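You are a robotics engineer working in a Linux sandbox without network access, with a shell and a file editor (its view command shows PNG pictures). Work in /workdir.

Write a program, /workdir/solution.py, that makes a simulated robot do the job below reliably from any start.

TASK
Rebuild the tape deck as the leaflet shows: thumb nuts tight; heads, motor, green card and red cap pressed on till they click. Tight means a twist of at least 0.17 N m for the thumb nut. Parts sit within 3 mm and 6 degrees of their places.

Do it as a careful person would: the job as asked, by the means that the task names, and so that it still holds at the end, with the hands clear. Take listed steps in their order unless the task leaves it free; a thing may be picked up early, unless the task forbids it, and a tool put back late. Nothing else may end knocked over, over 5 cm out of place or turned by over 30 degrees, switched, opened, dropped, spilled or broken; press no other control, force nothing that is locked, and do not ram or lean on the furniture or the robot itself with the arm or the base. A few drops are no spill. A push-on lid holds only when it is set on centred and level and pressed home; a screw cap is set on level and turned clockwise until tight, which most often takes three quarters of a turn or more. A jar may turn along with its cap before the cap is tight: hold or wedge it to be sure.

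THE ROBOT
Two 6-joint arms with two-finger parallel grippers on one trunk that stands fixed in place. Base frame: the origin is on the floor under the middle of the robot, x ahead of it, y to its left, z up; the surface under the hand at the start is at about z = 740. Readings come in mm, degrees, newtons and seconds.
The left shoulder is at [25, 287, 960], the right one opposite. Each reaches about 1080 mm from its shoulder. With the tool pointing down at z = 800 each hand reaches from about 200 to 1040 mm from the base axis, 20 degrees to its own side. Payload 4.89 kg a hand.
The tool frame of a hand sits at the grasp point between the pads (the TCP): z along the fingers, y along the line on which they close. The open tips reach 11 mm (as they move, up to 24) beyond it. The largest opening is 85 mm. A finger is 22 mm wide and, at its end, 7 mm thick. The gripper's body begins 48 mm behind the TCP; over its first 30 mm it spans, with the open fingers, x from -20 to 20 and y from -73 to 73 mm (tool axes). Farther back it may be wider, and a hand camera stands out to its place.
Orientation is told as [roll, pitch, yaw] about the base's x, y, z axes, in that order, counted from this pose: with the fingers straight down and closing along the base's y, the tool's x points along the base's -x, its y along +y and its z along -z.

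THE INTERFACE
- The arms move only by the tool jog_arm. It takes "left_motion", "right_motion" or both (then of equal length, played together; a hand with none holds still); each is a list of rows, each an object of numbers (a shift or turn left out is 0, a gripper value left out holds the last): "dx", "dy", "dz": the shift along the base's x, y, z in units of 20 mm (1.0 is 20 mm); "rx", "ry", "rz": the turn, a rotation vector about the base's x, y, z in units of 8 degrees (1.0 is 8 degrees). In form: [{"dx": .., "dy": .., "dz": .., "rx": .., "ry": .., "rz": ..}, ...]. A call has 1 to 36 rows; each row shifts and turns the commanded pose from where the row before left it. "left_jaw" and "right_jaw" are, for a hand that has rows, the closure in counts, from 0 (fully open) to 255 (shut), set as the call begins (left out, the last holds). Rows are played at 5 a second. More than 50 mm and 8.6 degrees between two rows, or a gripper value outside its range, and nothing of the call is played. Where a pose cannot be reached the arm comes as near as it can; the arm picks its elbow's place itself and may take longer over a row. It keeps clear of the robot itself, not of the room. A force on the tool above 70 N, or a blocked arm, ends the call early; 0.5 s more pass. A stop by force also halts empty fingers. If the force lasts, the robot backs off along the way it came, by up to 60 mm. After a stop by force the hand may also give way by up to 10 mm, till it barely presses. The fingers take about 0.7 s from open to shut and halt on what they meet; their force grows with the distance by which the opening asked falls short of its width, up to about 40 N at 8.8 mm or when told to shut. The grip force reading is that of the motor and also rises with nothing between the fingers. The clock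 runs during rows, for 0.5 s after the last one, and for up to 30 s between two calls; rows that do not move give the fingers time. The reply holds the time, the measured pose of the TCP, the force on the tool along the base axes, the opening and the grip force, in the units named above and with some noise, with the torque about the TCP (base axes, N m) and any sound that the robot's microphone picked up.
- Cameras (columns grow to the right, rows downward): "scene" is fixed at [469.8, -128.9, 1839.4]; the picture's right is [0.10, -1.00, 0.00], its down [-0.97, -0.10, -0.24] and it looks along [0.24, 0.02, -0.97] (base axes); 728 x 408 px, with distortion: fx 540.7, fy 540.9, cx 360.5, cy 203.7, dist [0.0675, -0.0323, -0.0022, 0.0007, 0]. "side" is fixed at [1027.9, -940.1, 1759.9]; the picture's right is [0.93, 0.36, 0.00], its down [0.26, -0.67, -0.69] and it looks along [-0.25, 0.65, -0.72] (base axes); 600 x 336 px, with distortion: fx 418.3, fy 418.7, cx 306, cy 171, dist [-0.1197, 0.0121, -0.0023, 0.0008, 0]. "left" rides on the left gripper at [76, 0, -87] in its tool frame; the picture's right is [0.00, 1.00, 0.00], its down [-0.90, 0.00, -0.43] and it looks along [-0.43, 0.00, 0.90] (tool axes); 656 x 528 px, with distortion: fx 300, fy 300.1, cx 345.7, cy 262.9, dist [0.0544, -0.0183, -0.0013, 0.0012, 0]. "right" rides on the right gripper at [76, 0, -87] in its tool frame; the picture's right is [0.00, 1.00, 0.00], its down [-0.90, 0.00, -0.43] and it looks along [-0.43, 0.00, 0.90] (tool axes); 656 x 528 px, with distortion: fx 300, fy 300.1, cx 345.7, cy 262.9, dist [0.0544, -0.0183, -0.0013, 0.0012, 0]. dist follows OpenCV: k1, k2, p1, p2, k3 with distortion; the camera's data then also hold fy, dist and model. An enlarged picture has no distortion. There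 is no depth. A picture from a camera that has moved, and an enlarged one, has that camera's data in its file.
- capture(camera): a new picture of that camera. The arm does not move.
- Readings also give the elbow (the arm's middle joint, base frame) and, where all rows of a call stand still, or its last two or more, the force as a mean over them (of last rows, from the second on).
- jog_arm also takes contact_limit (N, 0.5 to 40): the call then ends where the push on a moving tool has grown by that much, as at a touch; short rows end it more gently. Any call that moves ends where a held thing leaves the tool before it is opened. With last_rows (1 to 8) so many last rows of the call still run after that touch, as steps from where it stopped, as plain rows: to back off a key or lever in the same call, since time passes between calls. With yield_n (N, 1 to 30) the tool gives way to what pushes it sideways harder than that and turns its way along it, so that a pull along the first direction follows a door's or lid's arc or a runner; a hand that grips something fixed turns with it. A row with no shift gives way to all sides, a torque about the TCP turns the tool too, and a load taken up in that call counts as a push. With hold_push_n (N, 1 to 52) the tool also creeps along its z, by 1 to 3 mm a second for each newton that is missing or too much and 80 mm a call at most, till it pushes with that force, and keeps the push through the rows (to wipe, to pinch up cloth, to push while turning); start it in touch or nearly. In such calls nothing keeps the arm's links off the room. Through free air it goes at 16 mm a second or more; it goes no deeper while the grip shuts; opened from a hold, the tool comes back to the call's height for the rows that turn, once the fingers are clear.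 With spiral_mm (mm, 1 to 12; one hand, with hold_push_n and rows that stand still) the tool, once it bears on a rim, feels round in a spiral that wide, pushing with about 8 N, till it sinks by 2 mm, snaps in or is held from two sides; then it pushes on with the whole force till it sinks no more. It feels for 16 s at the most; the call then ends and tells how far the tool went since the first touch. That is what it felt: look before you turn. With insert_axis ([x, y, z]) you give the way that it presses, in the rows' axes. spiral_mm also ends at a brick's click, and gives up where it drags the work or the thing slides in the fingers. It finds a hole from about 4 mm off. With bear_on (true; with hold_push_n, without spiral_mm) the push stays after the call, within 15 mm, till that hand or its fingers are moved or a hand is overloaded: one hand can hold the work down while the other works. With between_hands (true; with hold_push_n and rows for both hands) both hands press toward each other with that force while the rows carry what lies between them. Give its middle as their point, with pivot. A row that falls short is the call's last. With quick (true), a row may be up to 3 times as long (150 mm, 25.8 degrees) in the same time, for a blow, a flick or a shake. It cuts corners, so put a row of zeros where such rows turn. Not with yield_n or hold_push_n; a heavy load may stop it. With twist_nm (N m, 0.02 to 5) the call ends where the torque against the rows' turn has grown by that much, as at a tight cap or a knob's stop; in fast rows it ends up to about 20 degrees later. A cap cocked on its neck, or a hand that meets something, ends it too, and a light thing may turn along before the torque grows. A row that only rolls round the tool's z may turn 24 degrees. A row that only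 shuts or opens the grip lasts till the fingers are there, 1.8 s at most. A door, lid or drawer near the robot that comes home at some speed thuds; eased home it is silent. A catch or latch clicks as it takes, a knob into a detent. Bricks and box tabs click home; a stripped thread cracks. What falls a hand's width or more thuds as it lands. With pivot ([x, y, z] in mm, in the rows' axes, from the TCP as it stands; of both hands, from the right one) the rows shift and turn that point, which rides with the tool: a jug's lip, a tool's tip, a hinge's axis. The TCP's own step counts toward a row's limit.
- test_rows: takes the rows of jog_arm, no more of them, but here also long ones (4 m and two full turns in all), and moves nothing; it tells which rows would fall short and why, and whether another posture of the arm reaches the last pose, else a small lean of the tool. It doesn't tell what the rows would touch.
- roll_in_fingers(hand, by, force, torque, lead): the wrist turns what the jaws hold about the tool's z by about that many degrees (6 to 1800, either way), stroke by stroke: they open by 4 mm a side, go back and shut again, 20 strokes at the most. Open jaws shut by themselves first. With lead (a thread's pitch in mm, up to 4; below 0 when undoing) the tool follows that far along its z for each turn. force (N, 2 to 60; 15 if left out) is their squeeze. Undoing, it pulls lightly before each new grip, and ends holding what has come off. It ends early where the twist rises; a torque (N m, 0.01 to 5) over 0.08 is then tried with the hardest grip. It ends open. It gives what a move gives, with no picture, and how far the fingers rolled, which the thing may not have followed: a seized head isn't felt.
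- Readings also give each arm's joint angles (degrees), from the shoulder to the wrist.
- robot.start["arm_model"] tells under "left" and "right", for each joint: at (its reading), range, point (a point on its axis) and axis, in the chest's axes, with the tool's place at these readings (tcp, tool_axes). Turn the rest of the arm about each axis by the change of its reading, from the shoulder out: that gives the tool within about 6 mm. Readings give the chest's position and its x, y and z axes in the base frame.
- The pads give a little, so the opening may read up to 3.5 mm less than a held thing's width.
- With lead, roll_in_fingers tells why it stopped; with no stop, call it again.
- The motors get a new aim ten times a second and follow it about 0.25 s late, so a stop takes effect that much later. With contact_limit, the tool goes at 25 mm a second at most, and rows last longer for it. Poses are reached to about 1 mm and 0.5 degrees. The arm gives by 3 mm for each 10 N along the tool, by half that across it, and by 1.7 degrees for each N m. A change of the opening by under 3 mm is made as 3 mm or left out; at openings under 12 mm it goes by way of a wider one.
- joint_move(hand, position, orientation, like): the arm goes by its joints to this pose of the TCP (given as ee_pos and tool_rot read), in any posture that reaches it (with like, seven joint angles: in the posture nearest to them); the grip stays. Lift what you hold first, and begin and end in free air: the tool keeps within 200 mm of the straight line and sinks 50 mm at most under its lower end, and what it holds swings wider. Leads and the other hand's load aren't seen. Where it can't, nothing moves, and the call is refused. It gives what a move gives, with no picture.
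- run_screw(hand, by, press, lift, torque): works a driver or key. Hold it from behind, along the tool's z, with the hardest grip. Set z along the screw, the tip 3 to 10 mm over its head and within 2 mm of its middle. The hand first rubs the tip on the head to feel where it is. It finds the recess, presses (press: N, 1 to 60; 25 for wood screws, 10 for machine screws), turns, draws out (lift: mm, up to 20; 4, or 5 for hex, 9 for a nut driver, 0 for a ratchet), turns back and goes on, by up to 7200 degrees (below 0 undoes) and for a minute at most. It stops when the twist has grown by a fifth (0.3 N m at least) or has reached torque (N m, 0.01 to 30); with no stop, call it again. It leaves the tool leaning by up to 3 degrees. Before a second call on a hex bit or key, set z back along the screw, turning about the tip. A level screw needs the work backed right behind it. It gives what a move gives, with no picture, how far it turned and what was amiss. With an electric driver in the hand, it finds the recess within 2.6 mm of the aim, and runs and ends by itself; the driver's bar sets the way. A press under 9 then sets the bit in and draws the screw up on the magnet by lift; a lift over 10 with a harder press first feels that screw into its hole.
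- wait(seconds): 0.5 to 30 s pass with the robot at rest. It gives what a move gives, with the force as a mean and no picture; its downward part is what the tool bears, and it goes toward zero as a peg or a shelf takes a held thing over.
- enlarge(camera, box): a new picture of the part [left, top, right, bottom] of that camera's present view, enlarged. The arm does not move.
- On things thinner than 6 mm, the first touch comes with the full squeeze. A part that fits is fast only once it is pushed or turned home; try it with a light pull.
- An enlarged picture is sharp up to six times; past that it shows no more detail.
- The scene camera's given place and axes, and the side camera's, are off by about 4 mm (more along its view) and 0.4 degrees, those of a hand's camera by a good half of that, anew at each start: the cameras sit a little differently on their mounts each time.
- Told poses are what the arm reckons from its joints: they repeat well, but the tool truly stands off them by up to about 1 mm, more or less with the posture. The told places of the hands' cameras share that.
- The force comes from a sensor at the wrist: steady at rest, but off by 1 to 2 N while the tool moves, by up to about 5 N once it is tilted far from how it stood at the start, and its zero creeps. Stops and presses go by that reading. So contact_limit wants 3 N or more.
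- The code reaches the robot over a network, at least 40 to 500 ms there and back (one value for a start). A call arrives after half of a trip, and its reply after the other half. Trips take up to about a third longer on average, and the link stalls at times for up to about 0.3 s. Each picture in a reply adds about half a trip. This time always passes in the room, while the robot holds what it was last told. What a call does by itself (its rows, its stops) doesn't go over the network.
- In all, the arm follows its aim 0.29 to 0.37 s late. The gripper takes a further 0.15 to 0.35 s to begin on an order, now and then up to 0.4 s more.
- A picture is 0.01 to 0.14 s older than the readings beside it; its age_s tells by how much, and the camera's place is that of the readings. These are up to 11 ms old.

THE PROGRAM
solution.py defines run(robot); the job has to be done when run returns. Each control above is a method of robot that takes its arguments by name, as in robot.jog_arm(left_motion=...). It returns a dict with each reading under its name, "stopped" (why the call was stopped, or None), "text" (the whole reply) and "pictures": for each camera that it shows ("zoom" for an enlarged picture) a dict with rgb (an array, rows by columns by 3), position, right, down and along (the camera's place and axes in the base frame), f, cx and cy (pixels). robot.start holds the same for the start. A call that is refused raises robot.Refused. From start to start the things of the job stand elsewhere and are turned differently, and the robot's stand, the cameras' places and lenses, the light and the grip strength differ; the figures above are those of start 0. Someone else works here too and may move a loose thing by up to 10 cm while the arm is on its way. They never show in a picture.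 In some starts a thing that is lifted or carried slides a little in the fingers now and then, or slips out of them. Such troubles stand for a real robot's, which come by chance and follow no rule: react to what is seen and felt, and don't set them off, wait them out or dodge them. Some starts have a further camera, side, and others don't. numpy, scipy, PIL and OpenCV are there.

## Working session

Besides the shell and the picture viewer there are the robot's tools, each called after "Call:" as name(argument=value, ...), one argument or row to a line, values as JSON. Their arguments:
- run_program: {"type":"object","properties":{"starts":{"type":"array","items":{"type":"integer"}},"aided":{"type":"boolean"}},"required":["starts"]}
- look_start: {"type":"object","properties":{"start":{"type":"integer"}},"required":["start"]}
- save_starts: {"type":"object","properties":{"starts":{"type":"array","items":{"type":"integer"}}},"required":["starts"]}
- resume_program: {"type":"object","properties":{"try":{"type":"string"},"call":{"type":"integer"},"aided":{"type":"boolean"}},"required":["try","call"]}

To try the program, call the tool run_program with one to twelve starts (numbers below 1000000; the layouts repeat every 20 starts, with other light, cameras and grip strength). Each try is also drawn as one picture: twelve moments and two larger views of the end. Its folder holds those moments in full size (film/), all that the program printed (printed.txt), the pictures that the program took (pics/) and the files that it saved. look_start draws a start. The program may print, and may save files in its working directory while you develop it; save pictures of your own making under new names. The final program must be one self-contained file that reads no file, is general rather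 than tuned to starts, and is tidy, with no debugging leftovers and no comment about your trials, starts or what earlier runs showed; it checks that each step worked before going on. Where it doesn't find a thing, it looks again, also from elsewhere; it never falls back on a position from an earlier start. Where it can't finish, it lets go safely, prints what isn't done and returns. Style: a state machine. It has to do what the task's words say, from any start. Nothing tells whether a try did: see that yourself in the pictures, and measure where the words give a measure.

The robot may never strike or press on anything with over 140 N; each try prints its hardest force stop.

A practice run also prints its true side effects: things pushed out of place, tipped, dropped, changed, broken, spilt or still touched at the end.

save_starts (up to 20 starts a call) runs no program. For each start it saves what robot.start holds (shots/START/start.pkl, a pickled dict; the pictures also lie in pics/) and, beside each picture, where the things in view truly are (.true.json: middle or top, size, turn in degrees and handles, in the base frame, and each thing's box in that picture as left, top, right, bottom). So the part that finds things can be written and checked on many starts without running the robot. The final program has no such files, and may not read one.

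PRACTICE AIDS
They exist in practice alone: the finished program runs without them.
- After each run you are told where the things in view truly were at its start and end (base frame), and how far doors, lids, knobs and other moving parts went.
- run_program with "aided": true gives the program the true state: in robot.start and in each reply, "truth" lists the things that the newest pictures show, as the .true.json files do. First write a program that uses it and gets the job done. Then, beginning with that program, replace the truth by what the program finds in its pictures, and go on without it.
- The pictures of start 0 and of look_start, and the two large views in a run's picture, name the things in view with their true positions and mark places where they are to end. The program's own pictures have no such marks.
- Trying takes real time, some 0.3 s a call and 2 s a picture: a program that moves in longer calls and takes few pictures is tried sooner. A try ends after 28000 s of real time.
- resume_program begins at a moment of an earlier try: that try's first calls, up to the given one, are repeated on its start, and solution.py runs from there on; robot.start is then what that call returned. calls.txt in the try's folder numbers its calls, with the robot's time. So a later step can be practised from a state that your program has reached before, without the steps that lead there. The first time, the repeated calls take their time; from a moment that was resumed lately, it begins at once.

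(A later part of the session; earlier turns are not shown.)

```bash
cd /workdir && cat src/50_arm.py src/60_plan.py; cat devrun.py an.py f.sh build.sh
```

```text
# ---------------------------------------------------------------- the arms

JAW_OPENINGS = (0, 8.8, 18.4, 31.3, 45.2, 58.5, 72.4, 85.3)
JAW_COUNTS = (255, 230, 200, 160, 120, 80, 40, 0)
OPEN = 85.0
LONGEST_STRETCH = 815.0


class Link:
    """The robot, and what it has read last."""

    def __init__(self, robot):
        self.robot = robot
        self.readings = dict(robot.start)
        self.clicked = False

    def call(self, control, **arguments):
        try:
            reply = getattr(self.robot, control)(**arguments)
        except self.robot.Refused as refusal:
            raise Trouble(f"{control} was refused: {refusal}") from None
        self.readings.update(reply)
        self.clicked |= any(line.startswith("heard") and ("snap" in line or "click" in line)
                            for line in reply["text"].splitlines())
        return reply


@dataclass
class Posture:
    """The arm's elbow and wrist joints, how far it is stretched and how far its hand is twisted."""
    joints: np.ndarray
    stretch: float
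    azimuth: float
    twist: float


class Arm:
    def __init__(self, link, name):
        self.link, self.name = link, name
        self.side = 1 if name == "left" else -1
        self.base = np.array([60.0, 420.0 * self.side, 960.0])
        self.lens = link.readings["pictures"][name]
        camera = shift(*self.lens["position"])
        camera[:3, :3] = np.array([self.lens[axis] for axis in ("right", "down", "along")]).T
        camera[:3, :3] = Rotation.from_matrix(camera[:3, :3]).as_matrix()
        self.mount = inverse(self.pose) @ camera
        self.parking = tool_pose((420, 650 * self.side, 1080), 0)

    def reading(self, name):
        return self.link.readings[f"{self.name}_{name}"]

    @property
    def pose(self):
        pose = shift(*self.reading("ee_pos"))
        pose[:3, :3] = Rotation.from_euler("xyz", self.reading("tool_rot"), degrees=True).as_matrix()
        return pose @ FINGERS_DOWN

    @property
    def opening(self):
        return self.reading("opening")

    def posture(self, pose):
        """How the arm stands when the tool has this pose, if it can."""
        along = pose[:3, 2]
        wrist = pose[:3, 3] - 242 * along
        away = distance(wrist, self.base)
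        if away < 250:
            return None
        azimuth = np.radians(heading(wrist - self.base)) + self.side * np.arcsin(134 / away)
        ahead, aside = turn("z", np.degrees(azimuth))[:3, :2].T
        outward = np.cross(along, aside)
        outward /= np.linalg.norm(outward)
        inner = wrist - 100 * outward + 127 * self.side * aside
        out, up = (inner - self.base) @ ahead, inner[2] - self.base[2]
        stretch = float(np.hypot(out, up))
        twist = np.degrees(np.arctan2(np.cross(outward, pose[:3, 0]) @ along, -outward @ pose[:3, 0]))
        if not 200 < stretch < LONGEST_STRETCH or abs(twist) > 170 or abs(along @ aside) > 0.9:
            return None
        rise = np.arctan2(up, out) + np.arccos((stretch ** 2 + 425 ** 2 - 392 ** 2) / (850 * stretch))
        elbow = self.base + 425 * (np.cos(rise) * ahead + np.sin(rise) * UP)
        joints = np.array([elbow, inner, wrist - 100 * outward, wrist + 15 * outward])
        return Posture(joints, stretch, float(np.degrees(azimuth)), float(twist))

    def _attitude(self, pose):
        """The tool's lean, and its yaw as counted without passing the wrist's stop."""
        lean = lean_of(-pose[:3, 2])
        facing = heading(pose[:3, 3] - 242 * pose[:3, 2] - self.base) + 12 * self.side
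        return lean, facing + wrap(heading(-(spin(-lean) @ pose)[:3, 0]) - facing)

    def line(self, start, goal, pace=40.0):
        """The poses of the rows that lead straight from one pose to another."""
        (lean, yaw), (last_lean, last_yaw) = self._attitude(start), self._attitude(goal)
        run, tip = goal[:3, 3] - start[:3, 3], last_lean - lean
        count = int(max(np.linalg.norm(run) / pace, (np.linalg.norm(tip) + abs(last_yaw - yaw)) / 8)) + 1
        return [placed(spin(lean + share * tip) @ turn("z", yaw + share * (last_yaw - yaw)) @ FINGERS_DOWN,
                       start[:3, 3] + share * run) for share in np.arange(1, count + 1) / count]

    def jog(self, rows, **options):
        return self.link.call("jog_arm", **{f"{self.name}_motion": rows}, **options)

    def play(self, poses, **options):
        """Goes through the poses and comes to rest; returns why it was stopped, if it was."""
        rows = []
        for start, end in zip([self.pose, *poses], poses):
            step = *(end[:3, 3] - start[:3, 3]) / 20, *rotation_between(start, end) / 8
            rows.append(dict(zip(("dx", "dy", "dz", "rx", "ry", "rz"), map(float, step))))
        rows.append({})
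        for first in range(0, len(rows), 36):
            stopped = self.jog(rows[first:first + 36], **options)["stopped"]
            if stopped:
                return stopped
        return None

    def follow(self, poses, **options):
        """Goes a way on which nothing is expected to be met."""
        stopped = self.play(poses, **options)
        if stopped:
            raise Trouble(f"the {self.name} arm was {stopped}")

    def move(self, goal, pace=40.0, **options):
        self.follow(self.line(self.pose, goal, pace), **options)

    def settle(self, goal):
        """Corrects what is left of the way to the goal; the arm ignores steps of under a millimetre."""
        for _ in range(2):
            if (distance(self.pose[:3, 3], goal[:3, 3]) > 0.35
                    or np.linalg.norm(rotation_between(self.pose, goal)) > 0.4):
                self.play([raised(goal, 4), goal])

    def jaws(self, opening):
        """The option of a move that sets the fingers to this opening."""
        return {f"{self.name}_jaw": int(round(np.interp(opening, JAW_OPENINGS, JAW_COUNTS)))}

    def set_fingers(self, opening):
        self.jog([{}, {}], **self.jaws(opening))

    def enlarge(self, box):
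        picture = self.link.call("enlarge", camera=self.name, box=[int(side) for side in box])
        return View(picture["pictures"]["zoom"], self.pose, self.mount, self.opening)

    def look_at(self, points):
        """An enlarged view that holds the points, as far as the camera sees them."""
        local = apply(inverse(self.pose @ self.mount), points)
        flat = local[:, :2] / np.maximum(local[:, 2:], 20)
        size = np.array(self.lens["rgb"].shape[1::-1])
        bulge = 1 + self.lens["dist"][0] * np.minimum((flat ** 2).sum(1, keepdims=True), 1)
        pixels = np.clip(flat * bulge * self.lens["f"] + (self.lens["cx"], self.lens["cy"]), 0, size)
        half = size / 2 * np.clip((np.ptp(pixels, axis=0) / size).max(), 1 / 6, 0.95)
        middle = np.clip((pixels.min(0) + pixels.max(0)) / 2, half, size - half)
        return self.enlarge([*(middle - half), *(middle + half)])

# ---------------------------------------------------------------- planning

HOVER = 95.0
BALL = np.array([direction / np.linalg.norm(direction) for direction in np.array(
    np.meshgrid(*[(-2, -1, 0, 1, 2)] * 2, (-2, -1, 0))).reshape(3, -1).T if np.abs(direction).max() == 2])


def surface(box, step):
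    """Points all over a box."""
    spans = [np.linspace(low, high, int((high - low) / step) + 2) for low, high in np.reshape(box, (3, 2))]
    points = np.array(np.meshgrid(*spans)).reshape(3, -1).T
    return points[((points == points.min(0)) | (points == points.max(0))).any(1)]


@cache
def hand_points(opening):
    """Points all over the hand and its camera, in the tool's frame."""
    boxes = [*gripper_boxes(opening), (62, 97, -20, 20, -117, -81), (-55, -31, -16, 16, -122, -80)]
    body = [(40 * np.cos(angle), 40 * np.sin(angle), z)
            for angle in np.arange(24) * np.pi / 12 for z in range(-95, -240, -12)]
    return np.vstack([body, *(surface(box, 4 if box[5] > 0 else 7) for box in boxes)])


class Space:
    """How high things stand at each cell of the table, for telling where a hand has room."""

    def __init__(self, obstacles):
        self.heights = np.full(GRID_SIZE, TABLE, np.float32)
        solids = [apply(pose, solid) for shape, pose in obstacles for solid in shape.solids]
        for solid in sorted(solids, key=lambda solid: solid[:, 2].max()):
            cv2.fillConvexPoly(self.heights, cv2.convexHull(cells(solid)), float(solid[:, 2].max()))
        self.tight, self.wide = (cv2.dilate(self.heights, disc(margin)) for margin in (2, 7))

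    def clearances(self, points):
        """How far the points are above the things, these being widened a little and a good deal."""
        at = tuple(np.clip(cells(points)[:, ::-1], 0, np.subtract(GRID_SIZE, 1)).T)
        return (points[:, 2] - self.tight[at]).min(), (points[:, 2] - self.wide[at]).min()

    def room(self, arm, pose, opening, load=np.zeros((0, 3))):
        """The arm's posture and the clearances of arm, hand and load, or None if out of reach."""
        posture = arm.posture(pose)
        if posture is None:
            return None
        elbow, inner = posture.joints[:2]
        joints = np.vstack([posture.joints, *(inner + share * (elbow - inner) for share in (0.15, 0.3, 0.5))])
        limbs = (joints[:, None] + 52 * BALL).reshape(-1, 3)
        return posture, *self.clearances(np.vstack([apply(pose, hand_points(int(opening))), apply(pose, load), limbs]))

    def cost(self, arm, pose, opening, rise=HOVER):
        """How awkward it is to come down to this pose; infinite if that cannot be done."""
        above = arm.posture(raised(pose, rise))
        room = above and self.room(arm, pose, opening)
        if not room or room[1] < 0.7:
            return np.inf
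        posture, _, wide = room
        return (2 * (wide < 0.7) + max(0, max(posture.stretch, above.stretch) - 770) / 20
                + abs(posture.twist) / 300 + max(0, abs(posture.twist) - 140) / 15)

    def route(self, arm, goal, opening, load=np.zeros((0, 3))):
        """The rows of a free way from where the tool is to the goal."""
        start = arm.pose
        for rise in (0, 30, 70, 120, 200):
            height = max(start[2, 3], goal[2, 3]) + rise
            first, last = (raised(pose, height - pose[2, 3]) for pose in (start, goal))
            for back in (0, 120, 250):
                corners = [start, *(shift(*(back * (arm.base - pose[:3, 3]) * (1, 1, 0)
                                            / distance(arm.base, pose[:3, 3]))) @ pose for pose in (first, last)), goal]
                legs = [leg for leg in zip(corners, corners[1:]) if not np.allclose(*leg, atol=0.01)]
                rooms = (self.room(arm, pose, opening, load) for leg in legs for pose in arm.line(*leg, 12))
                if all(room and room[2] > 6 for room in rooms):
                    return [pose for leg in legs for pose in arm.line(*leg)]
        raise Trouble(f"the {arm.name} arm has no free way")


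def grasp(kind, angle, swing, rest=None):
    """The tool's pose in a part's frame, closing across the part at this angle and swung away from
    its axis, and the width between the pads. rest is the part's pose, if it does not stand."""
    width = kind.widths[0 if kind.round else int(angle % 180 == 0)]
    tool = tool_pose((0, 0, 0), angle, swing)
    across, along = tool[:3, 0], tool[:3, 2]
    if rest is None:
        slope = abs(across[2])
        edge = np.clip(2.5 / max(slope, 1e-6), 4, 11)
        tip = (kind.hold + edge * slope) * UP + (11 - edge) * across * np.sign(across[2])
    else:
        tip = kind.waist * UP + 6 * along
        for up, floor in ((UP, 0), (rest[2, :3], (kind.shape.outline @ rest[2, :3]).min())):
            tip += up * max(0, floor + 1.5 + 11 * abs(across @ up) - tip @ up)
    return placed(tool, tip - fingertip(width) * along), width


@dataclass
class Plan:
    """An arm takes a thing with the tool at pick, and sets it down with the tool at put."""
    cost: float
    arm: Arm
    thing: Thing
    width: float
    opening: float
    pick: np.ndarray
    put: np.ndarray = None
    mounts: bool = False


class Planner:
    """Finds how a loose thing gets to its place: at once, or by way of a free spot on the table."""

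    def __init__(self, scene, arms, thing, step):
        self.scene, self.arms, self.thing, self.step = scene, arms, thing, step
        self.space = Space(scene.fixtures() + placements(other for other in scene.loose if other is not thing))
        self.seats = [seat for arm in arms for seat in self._seats(arm)]

    def _angles(self):
        return range(0, 360, 15 if self.thing.kind.round else 90)

    def _seats(self, arm):
        """The ways in which this arm can hold the part at its place."""
        kind, place = self.step.kind, self.scene.deck @ shift(*self.step.place)
        for angle in self._angles():
            tool, width = grasp(kind, angle, 0)
            tool = tool @ shift(kind.off_centre, 0, 0)
            cost = self.space.cost(arm, place @ tool, width + 6, self.step.hover)
            if cost < np.inf and width < 70:
                yield Plan(cost, arm, self.thing, width, width + 6, place @ tool)

    def picks(self, arm, pose, swings):
        """The ways in which this arm can take the part from that pose, the best first."""
        kind, upright, picks = self.thing.kind, pose[2, 2] > 0.95, []
        for angle, swing in product(self._angles(), swings):
            tool, width = grasp(kind, angle, swing, None if upright else pose)
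            tool = pose @ tool @ shift(kind.off_centre, 0, 0)
            if abs(tool[2, 1]) < 0.13 and tool[2, 2] < -0.4 and width < 70:
                lean = np.degrees(np.arccos(min(1.0, -tool[2, 2])))
                for gap in (6.0, 3.5):
                    cost = self.space.cost(arm, tool, width + 2 * gap)
                    if cost < np.inf:
                        turning = np.linalg.norm(rotation_between(arm.pose, tool)) / 200
                        picks.append(Plan(cost + (6 - gap) + turning + (lean / 30) ** 2, arm, self.thing,
                                          width, width + 2 * gap, tool))
                        break
        return sorted(picks, key=lambda pick: pick.cost)

    def direct(self, pose):
        plans = [replace(pick, cost=pick.cost + seat.cost + distance(arm.pose[:3, 3], pose[:3, 3]) / 500,
                         put=seat.pick, mounts=True)
                 for arm in {seat.arm for seat in self.seats} for pick in self.picks(arm, pose, [0])
                 for seat in self.seats if seat.arm is arm and seat.width == pick.width]
        return min(plans, key=lambda plan: plan.cost, default=None)

    def _spots(self):
        """Free spots on the table, those least out of the way first."""
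        free = (self.space.heights <= TABLE) & self.scene.table
        room = cv2.distanceTransform(free.astype(np.uint8), cv2.DIST_L2, 5)[::25, ::25]
        room -= self.thing.kind.shape.radius
        spots = np.argwhere(room > 22) * 25 + GRID_CORNER
        place = apply(self.scene.deck, self.step.place)
        ways = sum(np.linalg.norm(spots - end[:2], axis=1) for end in (self.thing.middle, place))
        costs = ways / 300 + np.maximum(0, 50 - room[room > 22]) / 15
        return [(costs[i], spots[i]) for i in np.argsort(costs)]

    def _by_table(self, swings, rest, onward):
        """The best plan that sets the thing down so resting, where onward finds a next step."""
        kind, pose, best = self.thing.kind, self.thing.pose, None
        picks = {}
        for arm in self.arms:
            for pick in self.picks(arm, pose, swings):
                held = inverse(pick.pick) @ pose
                picks.setdefault((arm, *np.round(held[:3, 2], 1)), (pick, held))
        picks = sorted(picks.values(), key=lambda entry: entry[0].cost)[:8]
        for detour, spot in self._spots() if picks else ():
            if best and detour + picks[0][0].cost + 2 > best.cost:
                break
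            puts = []
            for (pick, held), yaw in product(picks, range(0, 360, 30)):
                goal = kind.resting(rest, spot, yaw)
                put = goal @ inverse(held)
                lean = np.degrees(np.arccos(min(1.0, -put[2, 2])))
                if lean < 66:
                    cost = detour + pick.cost + (lean / 30) ** 2 + self.space.cost(pick.arm, put, pick.width + 10)
                    puts.append((replace(pick, cost=cost, put=put), goal))
            for plan, goal in sorted(puts, key=lambda entry: entry[0].cost)[:2]:
                if plan.cost < (best.cost if best else np.inf) and onward(goal):
                    best = plan
        return best

    def plan(self):
        """The next move of the thing, or None if no hand can take it where it lies."""
        pose, standing = self.thing.pose, np.eye(4)
        if self.thing.upright:
            return self.direct(pose) or self._by_table(range(-60, 61, 10), standing, self.direct)
        swings = [sign * swing for sign in (1, -1) for swing in range(25, 70, 10)]
        return self._by_table(swings, standing, self.direct) or self._by_table(
            range(-150, 151, 10), placed(pose, 0), lambda goal: any(self.picks(arm, goal, swings) for arm in self.arms))
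"""dev hooks: tracing, checkpoints"""
import sys,os,pickle,time,traceback
sys.path.insert(0,'/workdir')
import numpy as np,cv2
import sol,dbg
from sol import *
np.set_printoptions(precision=2,suppress=True,linewidth=200)
N=[0];calls=[0];JOB=[None]
def save(name,im):
    N[0]+=1;os.makedirs('dbg',exist_ok=True);cv2.imwrite('dbg/%03d_%s.jpg'%(N[0],name.replace(' ','_')),im,[1,88]);return N[0]
def keep(view,**k):
    os.makedirs('views',exist_ok=True)
    pickle.dump(dict(pic=dict(rgb=view.rgb.astype(np.uint8),f=view.focal,cx=view.centre[0],cy=view.centre[1]),tool=view.tool,mount=inverse(view.tool)@view.camera,opening=view.opening,**k),open('views/%03d.pkl'%N[0],'wb'))
def diff(a,b): return np.r_[b[:3,3]-a[:3,3],rotation_between(a,b)]
def P(*a): print(*a,file=LOG,flush=True)
def T(p): return '(%.0f,%.0f,%.0f y%.0f l%.0f)'%(*p[:3,3],heading(-p[:3,0]),np.degrees(np.arcsin(np.clip(p[2,0],-1,1))))
def read(job):
    a=job.arm;r=job.link.readings
    extra=[l for l in r['text'].split('\n') if not l.startswith(('left_','right_','time_s','chest','heard','left joints','right joints','stopped'))]
    return 'open %.1f grip %.0f F %s M %s stop=%s %s'%(a.opening,a.reading('grip_force'),a.reading('wrist_force'),a.reading('moment'),r['stopped'],extra)
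def state_of(job):
    sc=job.scene
    if sc is None: return None
    kn=lambda t:(t.kind.name,t.pose,t.kind.shape.outline.max(0),t.likeness)
    return dict(table=np.packbits(sc.table),deck=sc.deck,leaflet=sc.leaflet,mounted=[STEPS.index(s) for s in sc.mounted],loose=[kn(t) for t in sc.loose],mounts=[a.mount for a in job.arms],todo=[STEPS.index(s) for s in job.todo],lens=job.arms[0].lens)
def restore(job,S):
    sc=Scene.__new__(Scene);job.scene=sc;K={k.name:k for k in KINDS}
    sc.table=np.unpackbits(S['table']).reshape(GRID_SIZE)>0;sc.deck=S['deck'];sc.leaflet=S['leaflet'];sc.mounted=[STEPS[i] for i in S['mounted']]
    sc.loose=[Thing(K.get(n) or Kind('unknown thing',Shape(boxes=[block(r[0],r[1],0,25)])),p,*l) for n,p,r,*l in S['loose'] if n!='unknown'];job.todo=[STEPS[i] for i in S['todo']]
    for a,m in zip(job.arms,S['mounts']): a.mount=m
def trace(what,job,*a):
    if what=='rise':
        v=job;step,poses,sup,best,oth=a;n=save('rise '+step.kind.name,dbg.overlay(v,[(step.kind.shape,poses[best])],oth));keep(v,what='rise',step=STEPS.index(step),state=state_of(JOB[0]))
        P('  #%d rise'%n,' '.join('%s%.1f:%.2f'%('*'*(i==best),p[2,3]-764-step.place[2],s) for i,(p,s) in enumerate(zip(poses,sup)) if i<4 or i==best));return
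    if what=='trouble': P('  TROUBLE',a[0],read(job) if job.plan else '');return
    if what=='state':
        nm=a[0].__name__
        P('== %s [%s] call %d t=%.0f real=%.0f'%(nm,job.step.kind.name if job.todo else '',calls[0],job.link.readings['time_s'],time.time()-T0))
        if nm=='choose' and job.held is None: os.makedirs('ck',exist_ok=True);pickle.dump(state_of(job),open('ck/%d.pkl'%calls[0],'wb'))
    elif what=='scene':
        vs=a[0]
        if len(vs)==1:
            n=save('scene',dbg.overlay(vs[0],placements(job.scene.loose)));keep(vs[0],state=state_of(job),what='scene')
            P('  #%d'%n,[(t.kind.name[:9]+('' if t.upright else '_'),round(t.likeness,2)) for t in job.scene.loose if vs[0].inside(vs[0].project(t.middle)[0])])
        else: P('  ',[(t.kind.name[:9]+('' if t.upright else '_'),t.middle[:2].round().tolist(),round(t.likeness,2)) for t in job.scene.loose])
    elif what=='calibrated':
        arm,vs=a;nom=np.eye(4);q=np.radians(25.47);nom[:3,:3]=np.array([[0,1,0],[-np.cos(q),0,-np.sin(q)],[-np.sin(q),0,np.cos(q)]]).T;nom[:3,3]=[76,0,-87]
        P('  mount',arm.name,diff(nom,arm.mount),'deck',job.scene.deck[:3,3],round(heading(job.scene.deck[:,0]),2),'support',np.array([support([v],DECK,job.scene.deck) for v in vs]))
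        for v in vs: P('     resid',diff(job.scene.deck,fit([v],DECK,job.scene.deck,(3,3,3,1e-4,1e-4,1))));save('cal',dbg.overlay(v,[(DECK,job.scene.deck)]));keep(v,deck=job.scene.deck,what='cal',arm=arm.name)
    elif what=='fit':
        v,items=a[:2];n=save('fit '+job.step.kind.name,dbg.overlay(v,items));keep(v,what='fit',kind=job.step.kind.name,poses=[p for s,p in items],state=state_of(job))
        P('  #%d fit'%n,items[0][1][:3,3],'support',[round(support([v],s,p),2) for s,p in items],*a[2:])
    elif what=='plan':
        p=job.plan;P('  plan',p.arm.name,'%.1f w%.0f'%(p.cost,p.width),T(p.pick),T(p.put),'mounts' if p.mounts else 'aside')
    elif what=='read': P('  ',a[0],read(job))
    elif what=='held':
        v,before=a[:2];sh=job.step.kind.shape;n=save('held '+job.step.kind.name,dbg.overlay(v,[(sh,v.tool@job.held)]));keep(v,what='held',kind=job.step.kind.name,before=before,held=job.held,state=state_of(job))
        P('  #%d held'%n,job.held[:3,3],'change',diff(before,job.held),'support %.2f'%support([v],sh,v.tool@job.held),*a[2:])
    elif what=='deck':
        v,before=a[:2];oth=[(job.step.kind.shape,v.tool@job.held),*job.scene.fixtures()[1:-1]] if job.held is not None else job.scene.fixtures()[1:-1]+[(job.step.kind.shape,job.scene.deck@shift(*job.step.place))]
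        n=save('deck',dbg.overlay(v,[(DECK,job.scene.deck)],oth));pl=shift(*job.step.place)
        P('  #%d deck change'%n,diff(before@pl,job.scene.deck@pl),'support %.2f'%support([v],DECK,job.scene.deck,oth))
    elif what=='prerelease':
        v=job.arm.look_at(around(apply(job.scene.deck,job.step.place),90));d0=job.scene.deck
        oth=job.scene.on_deck(d0)+[(job.step.kind.shape,v.tool@job.held)];d=fit([v],DECK,d0,(5,5,.05,1e-4,1e-4,1),others=oth)
        n=save('pre',dbg.overlay(v,[(DECK,d),oth[-1]],oth[:-1]));keep(v,what='pre',kind=job.step.kind.name,held=job.held,state=state_of(job))
        P('  #%d pre'%n,(inverse(d@shift(*job.step.place))@v.tool@job.held)[:3,3],'support %.2f'%support([v],DECK,d,oth))
    elif what=='seat': P('  ',a[1],'off',diff(a[0],job.arm.pose),read(job))
    else: P('  ',what,*a)
sol.trace=trace
_call=Link.call
def call(self,control,**k):
    calls[0]+=1;r=_call(self,control,**k)
    snd=[l for l in r['text'].split('\n') if l.startswith('heard')]
    if snd: P('   SOUND',calls[0],snd)
    return r
Link.call=call
_vi=View.__init__
def vi(self,picture,tool,mount,opening): _vi(self,picture,tool,mount,opening);self.opening=opening
View.__init__=vi
def main(robot,resume=None,body=None,skip=(),after=None):
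    global LOG,T0
    LOG=open('log.txt','w');T0=time.time();P('wall',time.strftime('%H:%M:%S'))
    try:
        if resume:
            S=pickle.load(open('/workdir/runs/%s/ck/%d.pkl'%resume,'rb'));calls[0]=resume[1]
            robot.start.setdefault('pictures',{})
            for h in HANDS: robot.start['pictures'][h]=S['lens']
            job=Job(robot);restore(job,S);sv=job.survey
            def first(): job.survey=sv;return job.choose
            job.survey=first
        else: job=Job(robot)
        JOB[0]=job;job.todo=[s for s in job.todo if STEPS.index(s) not in skip]
        body(job) if body else job.run()
        if after: after(job)
        import resource;P('END real=%.0f wall=%s mem=%d'%(time.time()-T0,time.strftime('%H:%M:%S'),resource.getrusage(0).ru_maxrss/1000))
    except Exception:
        P(traceback.format_exc());print(traceback.format_exc()[-600:])
"""anomalies of runs: python3 an.py 019 [maxlines]"""
import sys,re,glob
mx=int(sys.argv[2]) if len(sys.argv)>2 else 40
num=lambda s:[float(x) for x in re.findall(r'-?\d+\.\d*',s)]
for f in sorted(glob.glob('/workdir/runs/%s*/log.txt'%sys.argv[1])):
    L=open(f).read().split('\n');out=[];st=k='';sp=[];snaps=0;nips=[]
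    for l in L:
        l=re.sub(' +',' ',l)
        m=re.match(r'== (\w+) \[(.*)\] call (\d+)',l)
        if m:
            st,k,c=m.groups();k=k[:10]
            if st in('search','find_deck','give_up','push','retake','rescue') or st=='survey' and c!='0': out.append('%s %s @%s'%(st,k,c))
            continue
        tag='%s/%s @%s:'%(st,k,c) if st else ''
        if 'SOUND' in l:
            if 'snap' in l: snaps+=1
            else: out.append(tag+l)
        elif re.search('TROUBLE|DOUBT|NOCLICK|LOOSE|Traceback|Error|NOTE',l): out.append(tag+l.split(' F [')[0][:150])
        elif ' held [' in l:
            d=num(l.split('change')[1]);
            if max(map(abs,d[:3]))>1.5 or max(map(abs,d[3:6]))>2 or d[6]<0.55: out.append(tag+l[:130])
        elif 'deck change' in l:
            d=num(l.split('change')[1])
            if max(map(abs,d[:2]))>2.5 or d[6]<0.62: out.append(tag+l[:100])
        elif ' pre [' in l:
            d=num(l.split('pre')[1])
            if max(map(abs,d[:2]))>1.5 or d[3]<0.55: out.append(tag+l[:100])
        elif l.startswith(' spiral'): sp.append(k[:5])
        elif l.startswith(' nipped'): nips.append('T' if 'stopped in' in l else '-')
    print('#####',f.split('/')[-2],L[0][5:],L[-2][:60],'snaps',snaps,'nips',''.join(nips),'spirals',' '.join(sp)[:100],'lines',len(out))
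    print('\n'.join('  '+o for o in out[:mx]))
f () 
{ 
    sh lg.sh $1 400 | sed -e 's/stopped in row [0-9]* ([a-z]* hand): //; s/; the commanded pose.*trip//; s/; the commanded pose[^[]*/ /; s/the [a-z]* tool went since the first touch/went/; s/open [0-9.]* grip [0-9]* //; s/ real=.*//' | awk -v a="$2" -v b="$3" '/^==/{match($0,/call [0-9]+/);c=substr($0,RSTART+5,RLENGTH-5)+0} c>=a&&c<=b' | grep -v -E '^== (choose|release|check|recover)|lifted' | cut -c1-${4:-190}
}
cat src/*.py > sol.py
```

```bash
cd /workdir && python3 an.py 019 16 | cut -c1-200; ls runs; cat lg.sh
```

```text
##### 019_start40 13:01:08 END real=1785 wall=13:30:53 mem=434 snaps 5 nips TTT spirals guide erase green bridg lines 23
  aim/dull drum  @62: #13 held [-0.2 -0.25 41.77] change [-0.01 -0. 2.77 -0.01 -0.08 -0.01] support 0.93 0.88
  pick/audio head @183: SOUND 189 ['heard: thud']
  pick/audio head @183: TROUBLE the right arm was stopped in row 6 (right hand): the held thing left the tool; the commanded pose is now the measured one open 0.0 grip 32
  search audio head @191
  pick/erase head @227: #70 held [-7.14 -0.09 34.03] change [-2.33 -0.03 2.3 0. -0.01 -0. ] support 0.95 0.89
  aim/red cap @267: #81 held [-0.46 0.25 25.87] change [ -1.06 0.1 -0.13 0. -12.03 0.01] support 0.74 0.54
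  pick/green card @295: #90 held [-13.43 -0.07 29.56] change [-3.16 0.59 1.79 -0. -0.08 0.01] support 0.82 0.57
  pick/black reel @363: #110 held [ 1.22 -0.07 32.08] change [-0.3 0.18 0.05 0.01 0. -0. ] support 0.43 0.43
  set_aside/black reel @369: #111 held [ 1.21 -0.01 32.07] change [-0.01 0.06 -0.01 0.01 -0.03 -0. ] support 0.39 0.39
  pick/black reel @377: #113 held [-0.53 -0.02 30.2 ] change [-0.01 -0.75 0. 0. 0. 0. ] support 0.40 0.38
  aim/black reel @383: #114 held [-0.54 0.07 30.33] change [-0.01 0.09 0.13 0.01 -0.08 0. ] support 0.36 0.36
  pick/idler gear @396: #120 held [ 0.68 0.22 29.91] change [ 0.24 1.1 0. -0. -0. -0. ] support 0.54 0.52
  aim/idler gear @402: #121 held [ 0.63 0.17 30.44] change [-0.05 -0.04 0.53 -0. -0.28 -0. ] support 0.54 0.53
  pick/white reel @414: #127 held [ 0.39 0.23 30.5 ] change [ 0.07 0.07 -0. 0.01 -0.02 0. ] support 0.51 0.51
  aim/white reel @420: #128 held [ 0.38 0.27 30.46] change [-0.01 0.04 -0.04 0. -0.08 0. ] support 0.46 0.46
  pick/small gear @432: #134 held [ 0.26 0.07 29.7 ] change [ 0.3 0.68 0.01 0.02 -0.01 0. ] support 0.42 0.41
##### 019_start41 13:01:08 END real=2935 wall=13:50:04 mem=434 snaps 5 nips TTT spirals audio erase green green lines 14
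  pick/green card @1017: #243 held [-1.95 0.41 29.62] change [ 1.84 -0.22 -2.17 0. 0.09 -0. ] support 0.73 0.64
  set_aside/green card @1023: #244 held [-4.12 0.36 31.23] change [-2.17 -0.06 1.62 0.05 -1.42 -0.06] support 0.94 0.87
  pick/black reel @1088: #263 held [ 6.68 0.39 32.57] change [-0.58 0.13 0.2 -0.01 0. 0. ] support 0.49 0.47
  set_aside/black reel @1094: #264 held [ 6.7 0.32 32.61] change [ 0.02 -0.07 0.04 0. 0. -0. ] support 0.45 0.45
  pick/black reel @1102: #266 held [-0.12 0.38 30.8 ] change [ 0.05 0.01 0. -0. 0. 0. ] support 0.45 0.45
  aim/black reel @1108: #267 held [-0.15 0.52 30.99] change [-0.02 0.14 0.19 0.01 -0.14 0. ] support 0.41 0.41
  pick/white reel @1138: #280 held [-0.05 0.3 29.89] change [-0.17 -0.21 -0.01 0. -0.02 0. ] support 0.54 0.54
  aim/white reel @1144: #281 held [-0.04 0.38 30.08] change [0.01 0.08 0.19 0. 0.01 0. ] support 0.50 0.49
  set_aside/small gear @1163: #288 held [-0.85 0.33 30.25] change [-0.02 -0.03 0.15 0. -0.12 -0. ] support 0.51 0.51
  pick/small gear @1172: #290 held [-0.42 0.06 29.7 ] change [-0.11 0.66 0. 0.02 -0.01 -0. ] support 0.51 0.5
  aim/small gear @1178: #291 held [-0.41 -0.19 29.34] change [ 0.01 -0.25 -0.35 -0. 0.04 0. ] support 0.52 0.5
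  pick/large cam  @1191: #297 held [ 0.04 0.34 30.2 ] change [-0.18 -0.02 0. 0.05 -0.02 0. ] support 0.54 0.53
  set_aside/large cam  @1197: #298 held [-0.01 0.25 30.46] change [-0.05 -0.09 0.26 -0. -0.25 -0. ] support 0.52 0.51
  pick/large cam  @1206: #300 held [ 0.32 0.16 30. ] change [-0.14 0.08 -0. -0.01 -0.04 -0. ] support 0.54 0.54
##### 019_start42 13:01:23 END real=875 wall=13:15:58 mem=434 snaps 0 nips T spirals dull  pinch audio audio audio audio lines 36
  release/dull drum  @68: #15 pre [-6.02 -5.61 1.89] support 0.17
  check/dull drum  @71: #16 deck change [-5.52 6.46 0.01 0. -0. 1.58] support 0.93
  pick/shiny drum @75: TROUBLE the fingers missed the shiny drum half open 0.0 grip 28
  search shiny drum @81
  pick/audio head @179: #56 held [-7.47 -0.08 32.77] change [-2.3 -0.29 2.21 0. -0.04 -0. ] support 0.88 0.81
  lower/audio head @201: TROUBLE the audio head does not go on open 22.0 grip 40
  aim/audio head @208: #62 held [-0.49 4.37 33.58] change [ 0. 3.77 0.21 -0.08 0.01 0.03] support 0.39 0.38
  release/audio head @217: #64 pre [23.28 -2.38 -0.24] support 0.88
  check/audio head @220: NOCLICK
  push audio head @221
  push/audio head @221: TROUBLE the audio head does not click open 84.4 grip 0
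  survey audio head @228
  search audio head @259
  search/audio head @259: TROUBLE there is no audio head that a hand can take open 84.4 grip 0
  survey audio head @259
  search audio head @291
##### 019_start43 13:01:08 END real=2027 wall=13:34:55 mem=434 snaps 5 nips -TTT spirals shiny pinch audio audio erase erase lines 22
  release/shiny drum @100: #25 pre [-0.17 -3.95 -0.15] support 0.28
  check/shiny drum @103: #26 deck change [-4.25 0.06 0.01 0. -0. 0.33] support 0.97
  set_aside/audio head @207: TROUBLE the left arm was stopped in row 5 (left hand): the held thing left the tool; the commanded pose is now the measured one open 0.0 grip 27
  search audio head @212
  search audio head @214
  search/audio head @214: TROUBLE there is no audio head that a hand can take open 84.8 grip 0
  survey audio head @214
  pick/green card @334: #91 held [ 4.7 0.05 33.25] change [ 1.26 0.33 1.53 -0. -0.01 -0.02] support 0.66 0.5
  aim/motor @388: #105 held [-0.92 -1.22 35.59] change [-0.01 -0.88 2.78 -0.02 -0.02 -0. ] support 0.73 0.66
  pick/black reel @402: #111 held [-0.18 0.1 30.3 ] change [-0.24 0.13 -0.01 -0.01 -0.01 -0. ] support 0.38 0.37
  aim/black reel @408: #112 held [-0.19 0.07 30.3 ] change [-0. -0.03 0. -0. -0.06 -0. ] support 0.35 0.34
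  pick/idler gear @420: #118 held [-0.67 -0.3 30.5 ] change [-0.47 -0.58 -0. -0.01 -0.01 -0. ] support 0.52 0.5
  aim/idler gear @426: #119 held [-0.69 -0.52 30.68] change [-0.02 -0.23 0.18 -0.01 -0.15 -0. ] support 0.53 0.52
  pick/white reel @438: #125 held [-0.36 -0.26 30.39] change [-0.42 -0.6 -0.01 0.01 -0.01 -0. ] support 0.52 0.51
  aim/white reel @444: SOUND 445 ['heard: thud']
  aim/white reel @444: TROUBLE the right arm was stopped in row 10 (right hand): the held thing left the tool; the commanded pose is now the measured one open 0.0 grip 27
##### 019_start44 13:01:08 END real=2109 wall=13:36:18 mem=434 snaps 5 nips TT--T spirals audio audio audio audio audio audio audio audio audio audio erase green green lines 17
  lower/audio head @205: TROUBLE the audio head does not go on open 21.9 grip 32
  lower/audio head @214: TROUBLE the audio head does not go on open 21.9 grip 32
  lower/audio head @223: TROUBLE the audio head does not go on open 21.9 grip 32
  lower/audio head @246: TROUBLE the audio head does not go on open 21.9 grip 32
  aim/audio head @253: #72 held [-0.49 -2.03 33.77] change [ 0.02 -1.79 0.09 0. 0.09 -0.05] support 0.56 0.55
  pick/green card @322: #95 held [ 5.05 0.18 34.05] change [ 1.69 -0.21 2. -0.01 -0.01 -0.01] support 0.68 0.43
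  pick/motor @359: #105 held [-12.68 0.18 31.88] change [-2.5 -0.11 2.47 -0. 0. -0. ] support 0.88 0.8
  pick/black reel @394: #115 held [-0.04 0.16 30.4 ] change [-0.25 -0.25 0. 0.01 -0. -0. ] support 0.43 0.43
  aim/black reel @400: #116 held [-0.07 0.07 30.47] change [-0.03 -0.09 0.07 -0. -0.17 -0. ] support 0.38 0.38
  aim/idler gear @419: #123 held [-0.56 -0.06 30.29] change [-0.01 -0.13 0.19 -0.01 -0.05 -0. ] support 0.54 0.54
  pick/white reel @429: #129 held [ 1.53 0.01 32.03] change [-0.03 0.26 0.01 0.01 -0.02 -0. ] support 0.53 0.52
  set_aside/white reel @435: #130 held [ 1.54 0.02 32.14] change [ 0.02 0.01 0.11 0. 0.04 -0. ] support 0.47 0.46
  aim/white reel @449: #133 held [-0.38 -0.11 29.69] change [-0.01 -0.18 0.09 -0.01 -0.04 -0. ] support 0.47 0.47
  pick/small gear @462: #139 held [ 0.02 0.16 29.6 ] change [ 0.05 0.07 0. 0.01 -0.02 -0. ] support 0.40 0.4
  aim/small gear @468: #140 held [ 0.01 0.52 29.82] change [-0.02 0.36 0.21 0. -0.11 0. ] support 0.46 0.46
  pick/large cam  @479: #146 held [ 0.28 0.11 29.81] change [-0.25 0.28 0.01 -0.01 -0.02 -0. ] support 0.53 0.52
##### 019_start46 13:01:23 END real=9000 wall=15:31:22 mem=434 snaps 5 nips -TTT spirals audio audio erase green green large lines 152
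  pick/audio head @270: #75 held [10.62 0.06 16.92] change [-2.1 -0.48 0.01 -0.02 0.02 0. ] support 0.74 0.6
  pick/audio head @284: #78 held [10.54 -0.05 16.68] change [-2.13 0.16 0. 0.01 -0. -0. ] support 0.72 0.31
  pick/audio head @312: #84 held [10.36 0.03 16.54] change [-2.28 -0.12 0.01 -0. -0. -0. ] support 0.81 0.33
  pick/audio head @452: #114 held [10.57 0.26 17.05] change [-2.41 -0.11 0. -0.01 0.02 0. ] support 0.82 0.36
  pick/audio head @494: #123 held [10.82 0.23 17.34] change [-1.95 0.18 0.01 -0.02 0. 0.01] support 0.77 0.67
  pick/audio head @536: #132 held [ 9.91 0.08 17.38] change [-2.46 0.09 0.02 -0. 0.04 0. ] support 0.76 0.31
  pick/audio head @732: #174 held [11.21 0.06 17.38] change [-1.93 -0.05 0.01 -0. -0.01 0. ] support 0.76 0.32
  pick/audio head @774: #183 held [10.13 0.46 17.02] change [-2.47 0.47 0.01 0.02 0.02 -0. ] support 0.78 0.43
  pick/audio head @858: #201 held [ 9.49 -0.04 16.96] change [-2.53 -0.21 0.01 0. 0.01 -0. ] support 0.84 0.32
  pick/audio head @900: #210 held [10.22 -0.15 16.16] change [-2.33 0.22 0.01 0.01 0. -0. ] support 0.78 0.34
  pick/audio head @928: #216 held [ 9.87 0.15 17.39] change [-2.3 0.52 -0. 0.01 0.02 0. ] support 0.78 0.33
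  pick/audio head @998: #231 held [10.39 0.39 17.3 ] change [-1.64 0.25 0.01 0.02 0. 0. ] support 0.78 0.75
  pick/audio head @1012: #234 held [ 9.88 0.22 16.66] change [-2.4 -0.14 -0.01 -0.01 0.06 0. ] support 0.73 0.35
  pick/audio head @1082: #249 held [10.15 0.05 16.97] change [-2.31 0.28 -0.01 0.01 0.05 -0. ] support 0.78 0.3
  pick/audio head @1110: #255 held [ 9.91 0.04 18.48] change [-2.47 0.01 0. 0. 0. -0. ] support 0.84 0.35
  pick/audio head @1208: #276 held [10.41 0.16 16.42] change [-2.33 -0.11 0.01 -0.01 0.03 0. ] support 0.75 0.35
002_start1
003_start1
004_start19
005_start19
006_start19
007_start19
008_start19
009_start20
009_start21
009_start22
009_start23
009_start24
009_start25
009_start26
009_start27
009_start28
009_start29
010_start28
011_start28
012_start28
013_start28
014_start28
015_start28
016_start28
017_start25
017_start31
018_start25
019_start40
019_start41
019_start42
019_start43
019_start44
019_start46
sed -e 's/stopped in row \([0-9]*\) ([a-z]* hand): the force on the tool changed by as much as was asked/TOUCH\1/' -e 's/stop=None \[\]//' -e 's/  */ /g' runs/$1*/log.txt | cut -c1-${2:-230}
```

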